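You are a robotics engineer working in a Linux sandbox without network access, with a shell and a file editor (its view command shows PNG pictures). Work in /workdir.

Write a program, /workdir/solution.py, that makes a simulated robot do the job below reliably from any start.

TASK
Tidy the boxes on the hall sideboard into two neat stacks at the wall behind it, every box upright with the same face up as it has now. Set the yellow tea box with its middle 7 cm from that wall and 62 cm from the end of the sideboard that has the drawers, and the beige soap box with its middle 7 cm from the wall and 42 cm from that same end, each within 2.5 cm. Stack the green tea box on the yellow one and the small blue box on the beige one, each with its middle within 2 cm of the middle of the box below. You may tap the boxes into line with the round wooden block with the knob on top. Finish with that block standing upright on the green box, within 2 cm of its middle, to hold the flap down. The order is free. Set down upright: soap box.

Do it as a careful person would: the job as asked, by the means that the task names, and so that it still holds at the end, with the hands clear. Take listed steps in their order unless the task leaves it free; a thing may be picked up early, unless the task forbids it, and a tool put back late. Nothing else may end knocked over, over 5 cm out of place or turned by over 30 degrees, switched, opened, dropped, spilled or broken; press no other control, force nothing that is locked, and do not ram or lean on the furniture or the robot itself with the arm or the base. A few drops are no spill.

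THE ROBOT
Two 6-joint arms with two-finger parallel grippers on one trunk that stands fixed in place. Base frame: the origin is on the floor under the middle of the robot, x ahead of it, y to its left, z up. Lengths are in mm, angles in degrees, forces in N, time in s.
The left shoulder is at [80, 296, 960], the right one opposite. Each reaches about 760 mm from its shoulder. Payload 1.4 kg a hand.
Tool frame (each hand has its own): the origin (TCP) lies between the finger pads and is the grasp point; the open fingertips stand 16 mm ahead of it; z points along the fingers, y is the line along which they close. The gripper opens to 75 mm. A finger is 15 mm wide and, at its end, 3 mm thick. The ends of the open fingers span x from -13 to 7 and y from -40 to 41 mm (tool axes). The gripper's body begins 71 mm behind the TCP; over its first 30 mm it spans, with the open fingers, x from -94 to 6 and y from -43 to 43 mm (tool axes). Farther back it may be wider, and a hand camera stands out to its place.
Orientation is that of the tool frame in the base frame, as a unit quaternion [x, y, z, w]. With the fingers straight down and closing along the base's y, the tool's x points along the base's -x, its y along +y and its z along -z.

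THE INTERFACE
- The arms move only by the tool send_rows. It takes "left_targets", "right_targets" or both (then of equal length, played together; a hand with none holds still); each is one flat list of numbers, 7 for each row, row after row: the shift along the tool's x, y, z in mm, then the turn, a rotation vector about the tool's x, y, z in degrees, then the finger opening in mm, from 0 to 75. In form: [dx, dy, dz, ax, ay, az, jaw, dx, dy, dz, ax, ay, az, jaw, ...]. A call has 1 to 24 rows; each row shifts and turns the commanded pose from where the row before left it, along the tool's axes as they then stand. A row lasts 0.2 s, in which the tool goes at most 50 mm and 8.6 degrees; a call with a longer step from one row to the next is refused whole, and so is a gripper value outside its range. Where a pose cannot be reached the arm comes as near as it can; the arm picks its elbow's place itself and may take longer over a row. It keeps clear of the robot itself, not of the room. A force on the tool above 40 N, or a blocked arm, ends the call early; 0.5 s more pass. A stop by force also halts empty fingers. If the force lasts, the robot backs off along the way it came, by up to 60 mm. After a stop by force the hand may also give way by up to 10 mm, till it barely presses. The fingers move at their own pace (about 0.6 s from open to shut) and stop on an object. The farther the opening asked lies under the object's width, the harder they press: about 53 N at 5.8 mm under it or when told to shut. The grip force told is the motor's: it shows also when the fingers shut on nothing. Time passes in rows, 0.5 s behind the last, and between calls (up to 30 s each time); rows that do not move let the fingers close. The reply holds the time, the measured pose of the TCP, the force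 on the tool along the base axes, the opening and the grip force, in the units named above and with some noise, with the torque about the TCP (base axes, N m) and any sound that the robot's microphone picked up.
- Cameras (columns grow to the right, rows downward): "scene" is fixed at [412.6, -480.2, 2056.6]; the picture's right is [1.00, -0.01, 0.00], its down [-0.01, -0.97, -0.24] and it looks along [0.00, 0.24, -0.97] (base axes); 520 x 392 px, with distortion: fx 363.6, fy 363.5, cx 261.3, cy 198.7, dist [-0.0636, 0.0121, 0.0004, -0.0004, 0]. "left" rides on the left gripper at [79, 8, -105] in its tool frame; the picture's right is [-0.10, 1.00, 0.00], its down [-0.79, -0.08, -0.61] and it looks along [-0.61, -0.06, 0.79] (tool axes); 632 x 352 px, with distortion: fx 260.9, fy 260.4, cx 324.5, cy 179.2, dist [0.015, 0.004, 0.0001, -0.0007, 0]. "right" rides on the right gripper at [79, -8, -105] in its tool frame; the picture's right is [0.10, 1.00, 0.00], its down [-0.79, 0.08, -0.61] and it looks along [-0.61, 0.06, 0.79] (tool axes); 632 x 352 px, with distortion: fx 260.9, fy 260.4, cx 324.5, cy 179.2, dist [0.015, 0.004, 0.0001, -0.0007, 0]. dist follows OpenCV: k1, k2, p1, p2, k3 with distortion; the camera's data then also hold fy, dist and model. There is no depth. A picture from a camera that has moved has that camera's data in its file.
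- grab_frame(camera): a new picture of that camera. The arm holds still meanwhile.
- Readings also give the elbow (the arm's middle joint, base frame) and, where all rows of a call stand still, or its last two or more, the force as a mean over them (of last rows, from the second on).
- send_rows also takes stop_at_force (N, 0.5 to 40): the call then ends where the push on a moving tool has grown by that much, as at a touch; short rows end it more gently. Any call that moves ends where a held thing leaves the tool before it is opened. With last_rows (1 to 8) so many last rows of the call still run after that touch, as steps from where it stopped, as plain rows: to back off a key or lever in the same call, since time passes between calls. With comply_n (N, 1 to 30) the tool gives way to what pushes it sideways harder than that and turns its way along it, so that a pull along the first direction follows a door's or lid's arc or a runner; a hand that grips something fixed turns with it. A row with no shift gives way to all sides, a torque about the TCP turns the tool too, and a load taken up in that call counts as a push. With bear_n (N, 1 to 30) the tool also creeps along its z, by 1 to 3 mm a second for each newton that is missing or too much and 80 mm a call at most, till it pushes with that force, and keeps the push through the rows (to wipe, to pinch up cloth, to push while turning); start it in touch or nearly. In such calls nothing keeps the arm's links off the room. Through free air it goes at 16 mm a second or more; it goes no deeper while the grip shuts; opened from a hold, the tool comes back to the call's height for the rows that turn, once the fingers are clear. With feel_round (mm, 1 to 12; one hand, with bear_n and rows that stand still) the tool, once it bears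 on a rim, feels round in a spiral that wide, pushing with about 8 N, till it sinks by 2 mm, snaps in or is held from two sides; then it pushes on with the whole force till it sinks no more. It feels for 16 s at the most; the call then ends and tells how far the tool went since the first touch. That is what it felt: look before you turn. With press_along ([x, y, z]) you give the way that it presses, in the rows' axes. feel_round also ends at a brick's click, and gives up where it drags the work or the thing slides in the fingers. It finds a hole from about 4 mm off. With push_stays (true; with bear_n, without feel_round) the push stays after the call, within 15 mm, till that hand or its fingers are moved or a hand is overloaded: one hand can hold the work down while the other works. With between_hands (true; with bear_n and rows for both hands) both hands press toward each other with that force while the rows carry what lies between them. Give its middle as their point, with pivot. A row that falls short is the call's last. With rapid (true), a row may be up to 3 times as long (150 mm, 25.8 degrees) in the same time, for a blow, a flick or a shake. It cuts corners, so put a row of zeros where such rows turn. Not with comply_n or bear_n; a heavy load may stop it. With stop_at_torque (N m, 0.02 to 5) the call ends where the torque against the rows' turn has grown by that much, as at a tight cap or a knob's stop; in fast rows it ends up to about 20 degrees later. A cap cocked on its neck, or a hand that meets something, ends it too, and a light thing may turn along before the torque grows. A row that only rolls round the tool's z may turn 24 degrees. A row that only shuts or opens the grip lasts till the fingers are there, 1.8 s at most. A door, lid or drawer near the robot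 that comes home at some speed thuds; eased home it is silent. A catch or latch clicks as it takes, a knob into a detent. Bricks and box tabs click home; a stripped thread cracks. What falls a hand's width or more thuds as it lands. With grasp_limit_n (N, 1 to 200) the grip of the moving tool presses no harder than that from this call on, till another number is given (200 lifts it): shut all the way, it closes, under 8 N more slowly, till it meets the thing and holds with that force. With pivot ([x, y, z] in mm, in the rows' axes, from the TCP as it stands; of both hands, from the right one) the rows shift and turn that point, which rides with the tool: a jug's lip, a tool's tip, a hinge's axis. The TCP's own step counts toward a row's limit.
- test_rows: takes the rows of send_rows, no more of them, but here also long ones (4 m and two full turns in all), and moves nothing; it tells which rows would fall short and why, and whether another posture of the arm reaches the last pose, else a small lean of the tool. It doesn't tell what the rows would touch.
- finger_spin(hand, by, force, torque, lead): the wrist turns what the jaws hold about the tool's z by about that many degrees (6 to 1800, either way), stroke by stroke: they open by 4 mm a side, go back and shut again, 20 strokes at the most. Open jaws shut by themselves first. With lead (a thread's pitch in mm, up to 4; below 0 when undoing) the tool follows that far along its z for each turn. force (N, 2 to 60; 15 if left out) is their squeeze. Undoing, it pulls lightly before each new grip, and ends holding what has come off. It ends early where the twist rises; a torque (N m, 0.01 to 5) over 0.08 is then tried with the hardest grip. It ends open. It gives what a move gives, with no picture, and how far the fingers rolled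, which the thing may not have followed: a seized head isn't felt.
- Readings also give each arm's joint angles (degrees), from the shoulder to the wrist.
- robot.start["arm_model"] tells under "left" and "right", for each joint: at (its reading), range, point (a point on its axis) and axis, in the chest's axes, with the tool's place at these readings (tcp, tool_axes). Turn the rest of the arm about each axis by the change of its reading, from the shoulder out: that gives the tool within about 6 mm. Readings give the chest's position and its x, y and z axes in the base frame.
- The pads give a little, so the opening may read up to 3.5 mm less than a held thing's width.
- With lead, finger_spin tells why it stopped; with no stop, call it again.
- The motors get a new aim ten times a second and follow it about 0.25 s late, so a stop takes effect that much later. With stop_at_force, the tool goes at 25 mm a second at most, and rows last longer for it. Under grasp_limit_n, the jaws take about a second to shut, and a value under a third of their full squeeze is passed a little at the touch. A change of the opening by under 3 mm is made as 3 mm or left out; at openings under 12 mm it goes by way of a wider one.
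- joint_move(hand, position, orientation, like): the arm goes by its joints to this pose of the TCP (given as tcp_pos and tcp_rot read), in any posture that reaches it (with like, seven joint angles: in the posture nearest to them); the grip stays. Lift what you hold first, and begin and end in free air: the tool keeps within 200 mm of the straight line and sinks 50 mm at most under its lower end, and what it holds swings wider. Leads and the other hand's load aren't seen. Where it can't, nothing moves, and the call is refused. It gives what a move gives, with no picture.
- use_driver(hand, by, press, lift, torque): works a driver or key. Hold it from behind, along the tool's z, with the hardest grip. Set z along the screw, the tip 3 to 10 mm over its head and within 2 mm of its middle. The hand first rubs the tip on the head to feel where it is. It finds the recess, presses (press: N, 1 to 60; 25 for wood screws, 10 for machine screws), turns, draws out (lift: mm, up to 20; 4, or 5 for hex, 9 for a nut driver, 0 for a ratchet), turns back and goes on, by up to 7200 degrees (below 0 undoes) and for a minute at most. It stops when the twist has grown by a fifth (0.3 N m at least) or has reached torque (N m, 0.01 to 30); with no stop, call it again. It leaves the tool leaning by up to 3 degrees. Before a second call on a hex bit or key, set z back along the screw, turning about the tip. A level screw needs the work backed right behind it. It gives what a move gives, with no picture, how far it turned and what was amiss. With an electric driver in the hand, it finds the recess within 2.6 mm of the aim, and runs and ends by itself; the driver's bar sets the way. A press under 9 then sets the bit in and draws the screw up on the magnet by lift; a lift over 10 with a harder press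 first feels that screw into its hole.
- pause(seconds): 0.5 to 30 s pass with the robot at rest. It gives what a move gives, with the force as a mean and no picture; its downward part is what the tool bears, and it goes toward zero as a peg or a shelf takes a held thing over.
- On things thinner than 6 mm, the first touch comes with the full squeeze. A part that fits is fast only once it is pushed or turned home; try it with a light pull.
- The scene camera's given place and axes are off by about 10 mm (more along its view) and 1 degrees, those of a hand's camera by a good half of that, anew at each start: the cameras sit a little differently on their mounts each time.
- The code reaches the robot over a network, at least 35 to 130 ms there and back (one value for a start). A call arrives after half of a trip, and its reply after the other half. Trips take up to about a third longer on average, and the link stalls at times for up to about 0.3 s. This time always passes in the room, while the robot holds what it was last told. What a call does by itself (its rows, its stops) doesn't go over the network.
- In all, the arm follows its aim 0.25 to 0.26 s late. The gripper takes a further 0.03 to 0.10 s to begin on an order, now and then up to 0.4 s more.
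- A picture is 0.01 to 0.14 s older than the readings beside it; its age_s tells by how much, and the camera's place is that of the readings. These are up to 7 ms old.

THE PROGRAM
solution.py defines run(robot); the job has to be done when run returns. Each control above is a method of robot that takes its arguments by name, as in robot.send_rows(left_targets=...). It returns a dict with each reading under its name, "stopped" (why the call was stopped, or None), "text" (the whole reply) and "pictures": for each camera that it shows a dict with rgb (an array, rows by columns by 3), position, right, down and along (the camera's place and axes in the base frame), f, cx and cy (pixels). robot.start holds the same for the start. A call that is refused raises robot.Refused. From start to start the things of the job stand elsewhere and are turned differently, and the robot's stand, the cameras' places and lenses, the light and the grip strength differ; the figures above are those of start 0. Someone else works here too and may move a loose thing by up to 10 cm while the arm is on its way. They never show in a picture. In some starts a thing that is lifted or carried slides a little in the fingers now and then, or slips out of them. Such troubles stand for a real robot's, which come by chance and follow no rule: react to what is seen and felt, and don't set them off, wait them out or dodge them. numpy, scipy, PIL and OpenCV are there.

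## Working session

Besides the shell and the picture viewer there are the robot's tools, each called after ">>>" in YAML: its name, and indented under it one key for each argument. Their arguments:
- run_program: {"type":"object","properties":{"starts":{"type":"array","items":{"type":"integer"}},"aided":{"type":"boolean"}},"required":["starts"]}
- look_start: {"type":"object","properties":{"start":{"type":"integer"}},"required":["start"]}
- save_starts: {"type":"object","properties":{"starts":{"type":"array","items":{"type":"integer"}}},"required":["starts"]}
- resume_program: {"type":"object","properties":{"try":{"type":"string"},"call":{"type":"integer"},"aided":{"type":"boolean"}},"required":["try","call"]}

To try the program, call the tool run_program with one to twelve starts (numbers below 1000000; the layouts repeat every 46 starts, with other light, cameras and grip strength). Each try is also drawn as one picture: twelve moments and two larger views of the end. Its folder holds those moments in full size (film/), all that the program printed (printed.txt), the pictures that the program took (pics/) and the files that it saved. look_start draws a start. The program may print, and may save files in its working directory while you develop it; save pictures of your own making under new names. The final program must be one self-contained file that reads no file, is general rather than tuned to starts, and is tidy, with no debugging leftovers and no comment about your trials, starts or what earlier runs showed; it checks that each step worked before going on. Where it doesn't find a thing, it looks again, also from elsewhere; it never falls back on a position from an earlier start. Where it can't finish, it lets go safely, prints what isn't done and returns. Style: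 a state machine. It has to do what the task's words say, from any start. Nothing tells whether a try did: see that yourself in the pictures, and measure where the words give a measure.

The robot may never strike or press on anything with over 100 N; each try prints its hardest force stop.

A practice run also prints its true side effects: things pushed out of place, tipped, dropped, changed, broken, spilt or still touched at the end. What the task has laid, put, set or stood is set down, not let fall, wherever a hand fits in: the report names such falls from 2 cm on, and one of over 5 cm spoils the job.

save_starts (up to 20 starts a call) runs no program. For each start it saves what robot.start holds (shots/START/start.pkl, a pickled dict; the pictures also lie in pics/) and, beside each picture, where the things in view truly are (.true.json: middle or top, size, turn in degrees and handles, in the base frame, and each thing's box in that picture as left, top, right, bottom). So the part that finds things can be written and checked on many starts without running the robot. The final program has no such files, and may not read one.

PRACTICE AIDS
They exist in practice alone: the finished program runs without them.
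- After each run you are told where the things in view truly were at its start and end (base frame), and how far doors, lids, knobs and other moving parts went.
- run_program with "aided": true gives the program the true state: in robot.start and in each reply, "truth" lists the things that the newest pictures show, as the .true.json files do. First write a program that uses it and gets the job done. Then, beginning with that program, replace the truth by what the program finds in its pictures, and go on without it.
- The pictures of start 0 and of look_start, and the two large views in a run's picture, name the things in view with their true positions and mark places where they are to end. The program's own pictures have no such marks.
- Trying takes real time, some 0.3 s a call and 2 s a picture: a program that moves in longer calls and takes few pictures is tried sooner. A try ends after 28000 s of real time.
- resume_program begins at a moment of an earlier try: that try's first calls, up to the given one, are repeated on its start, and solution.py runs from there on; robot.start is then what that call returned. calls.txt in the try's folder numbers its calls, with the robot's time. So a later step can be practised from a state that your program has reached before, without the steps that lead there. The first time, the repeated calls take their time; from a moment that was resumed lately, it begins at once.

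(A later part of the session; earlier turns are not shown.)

View /tmp/final_0.png

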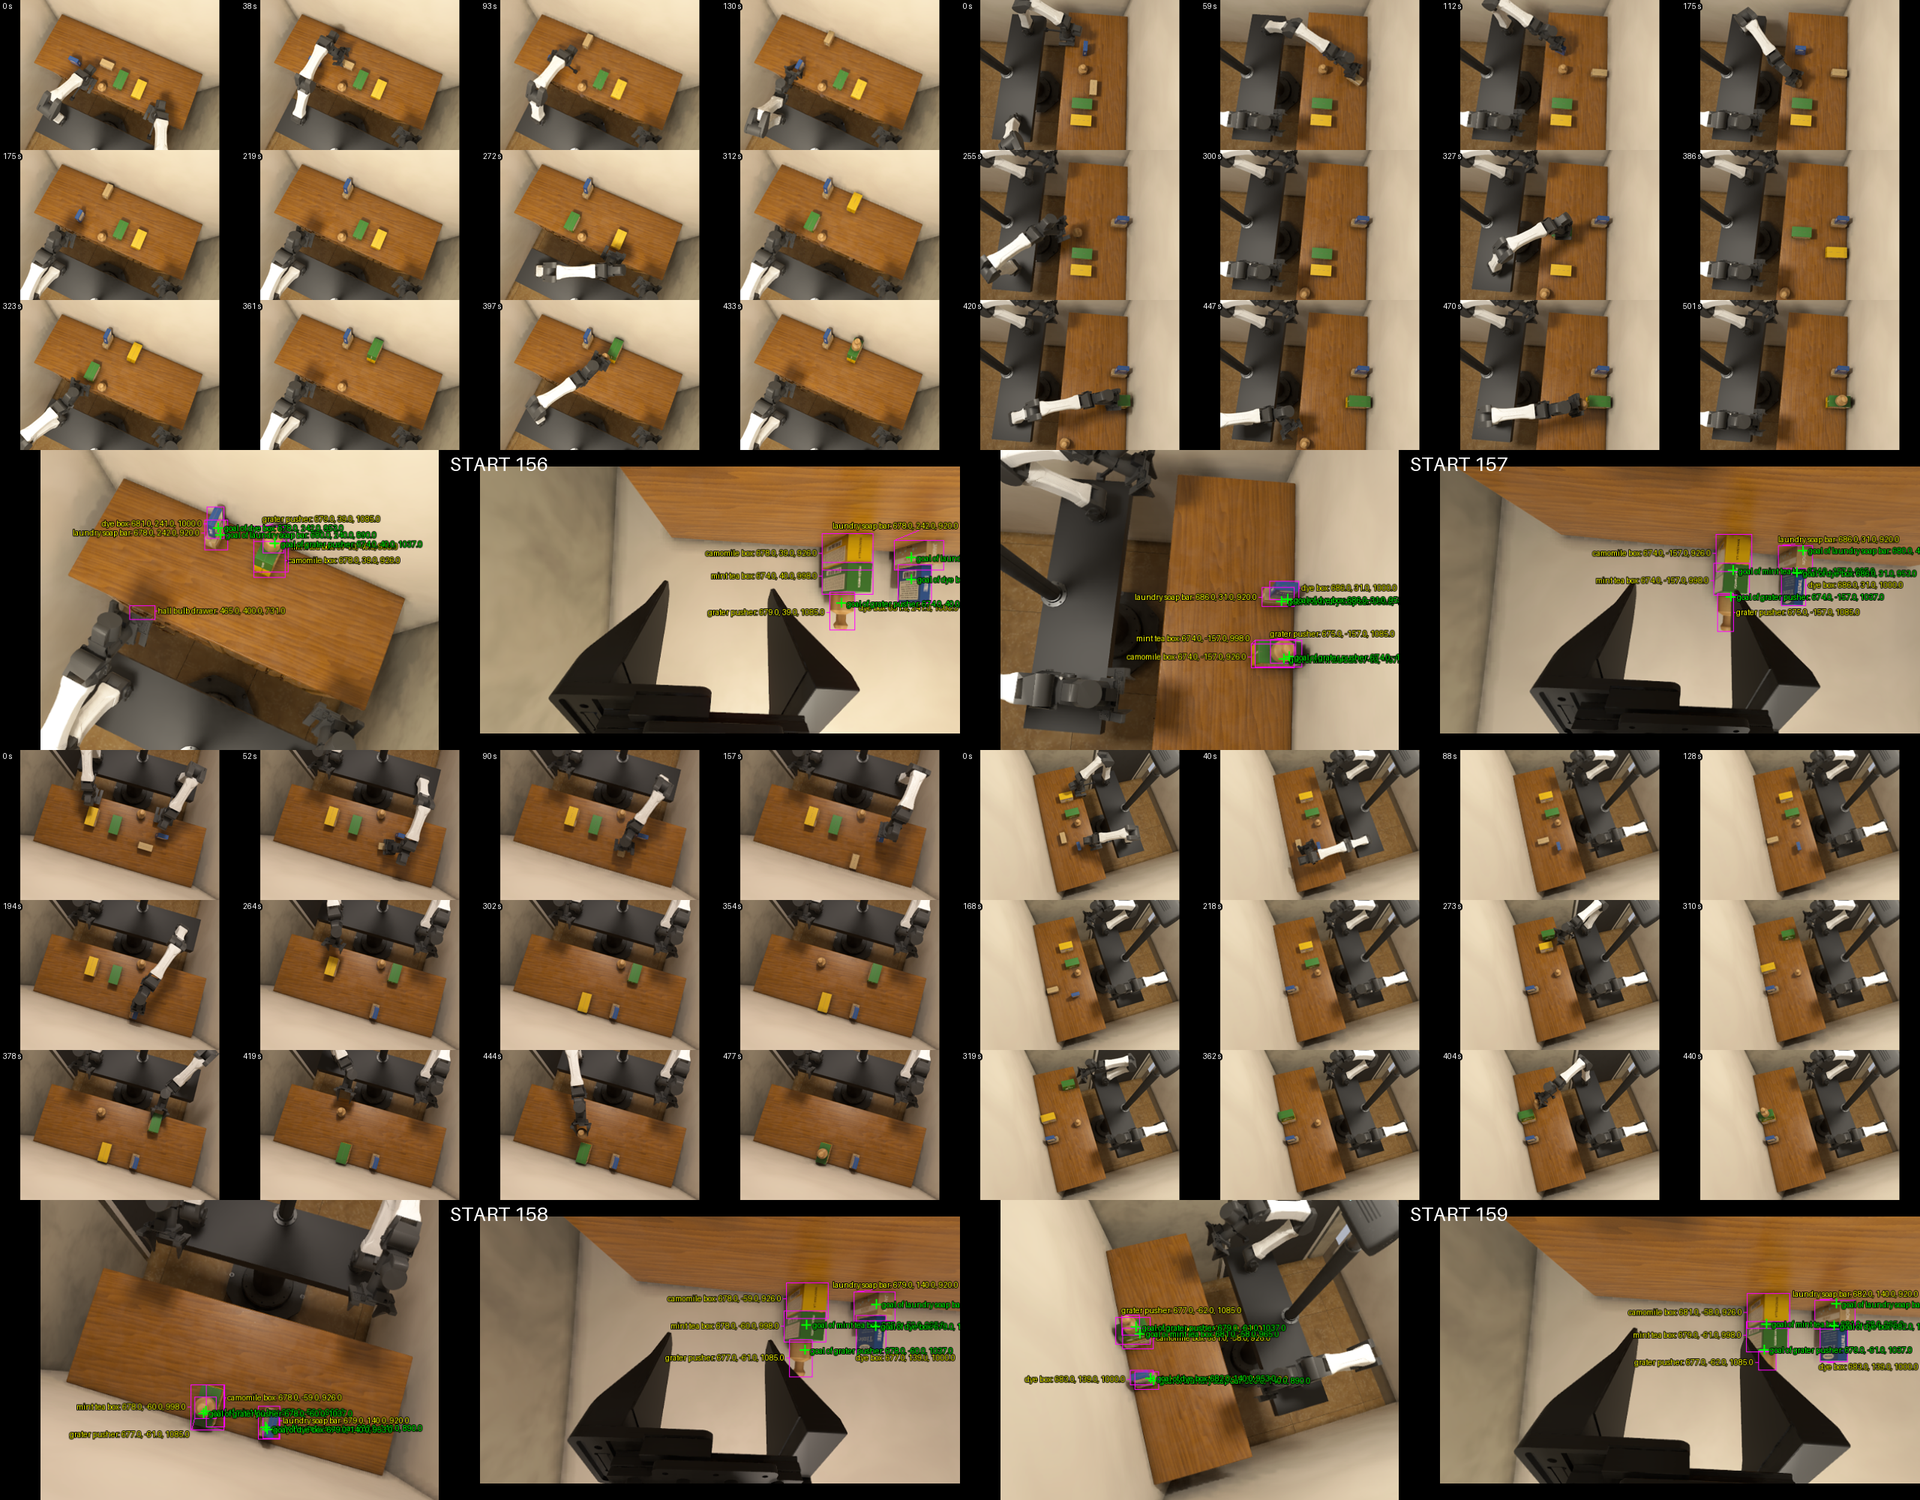

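View /tmp/final_1.png

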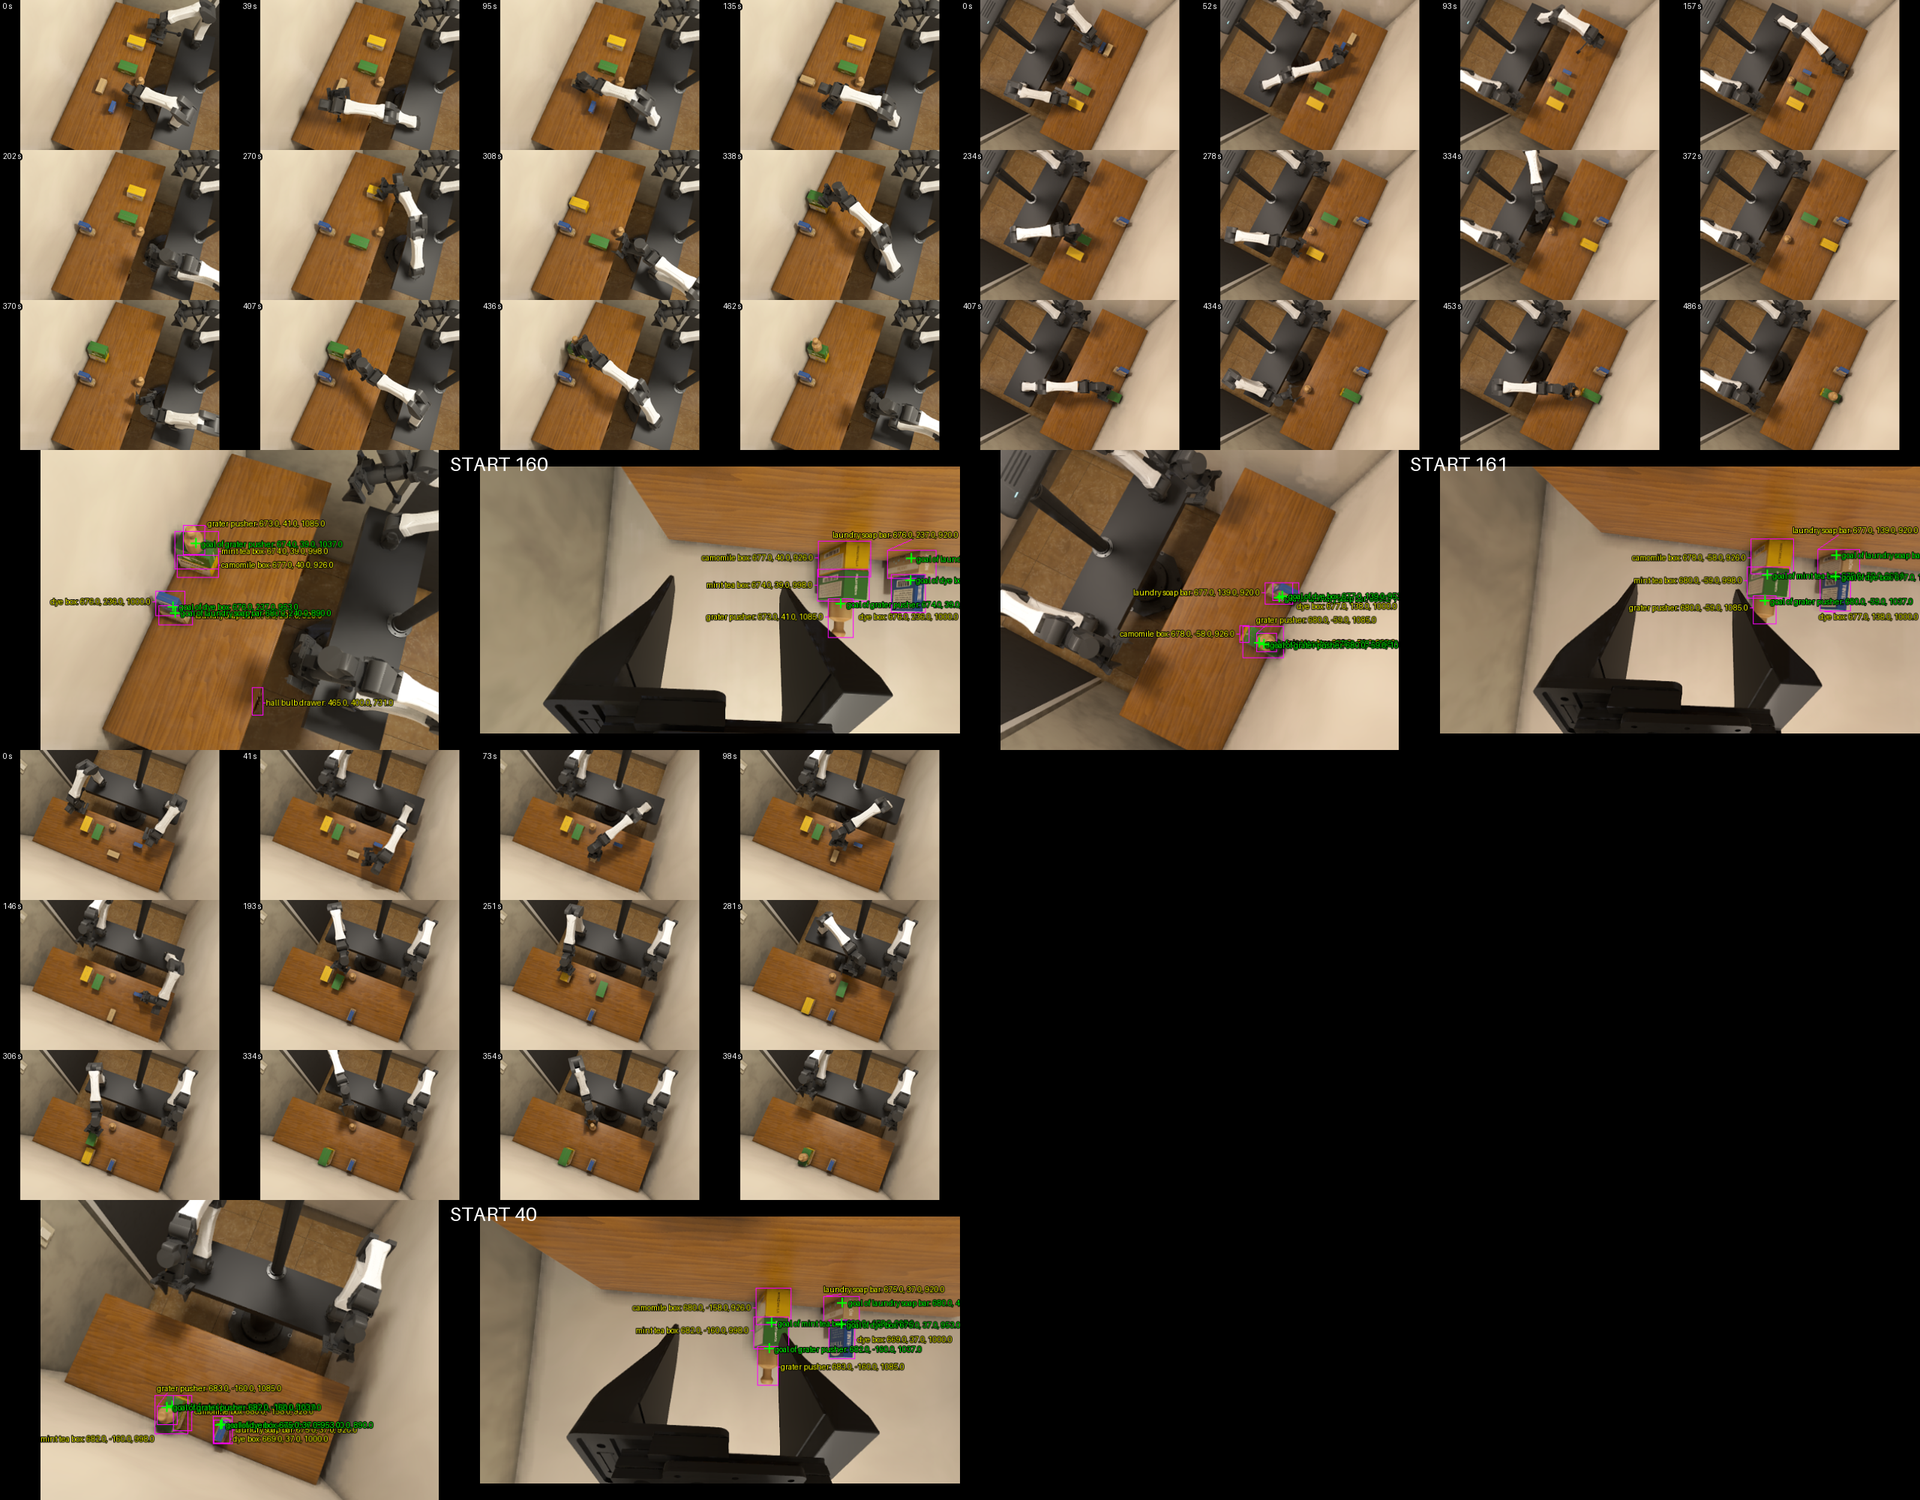

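View /tmp/final_2.png

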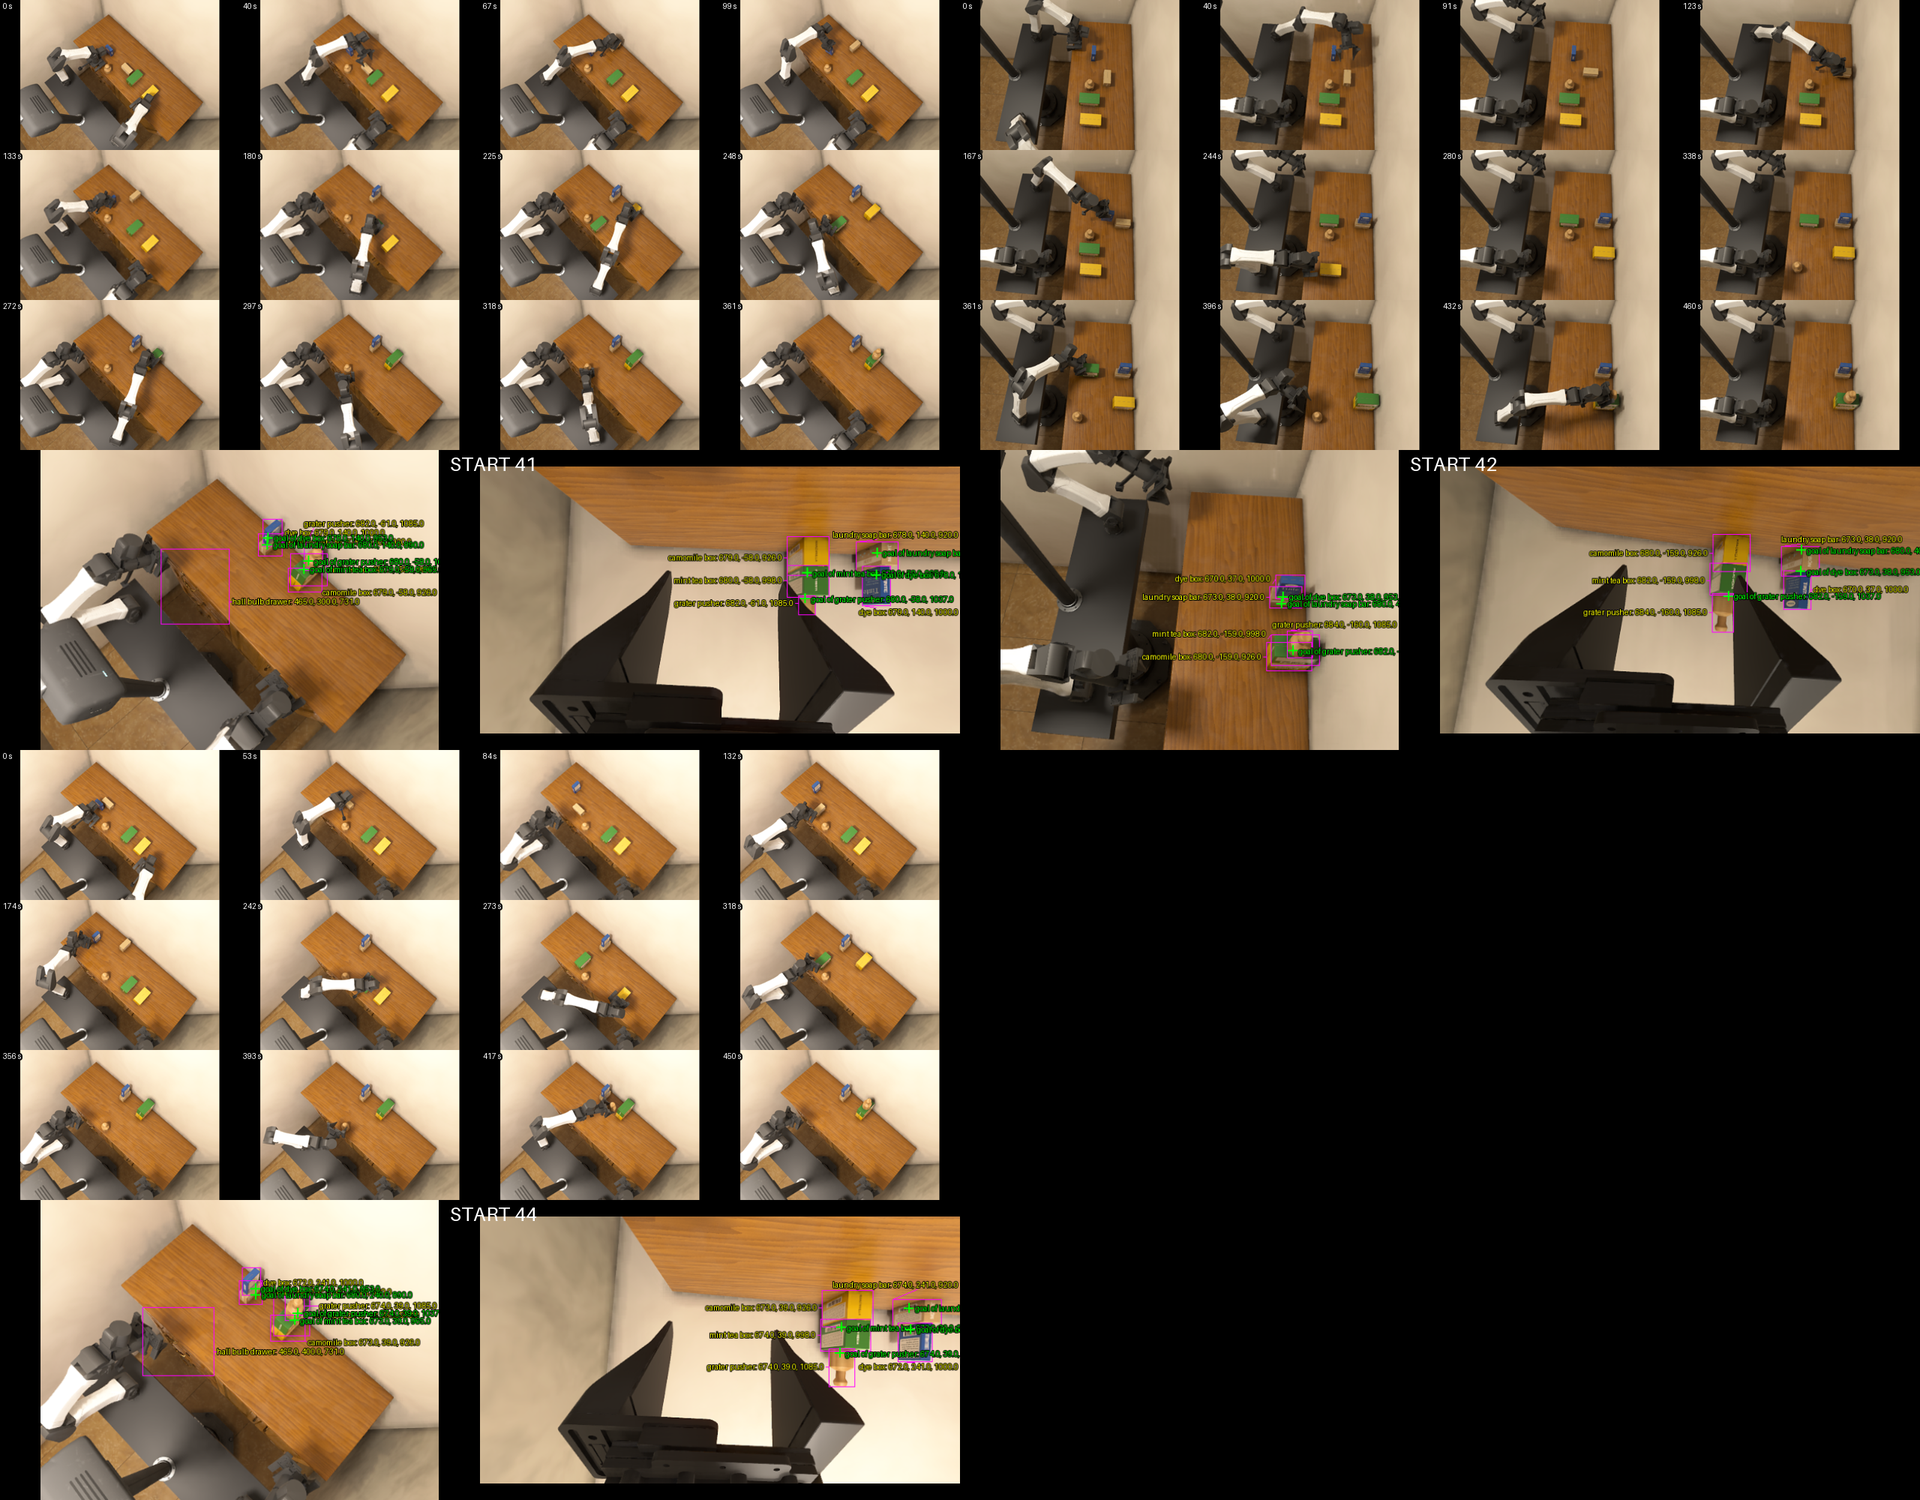

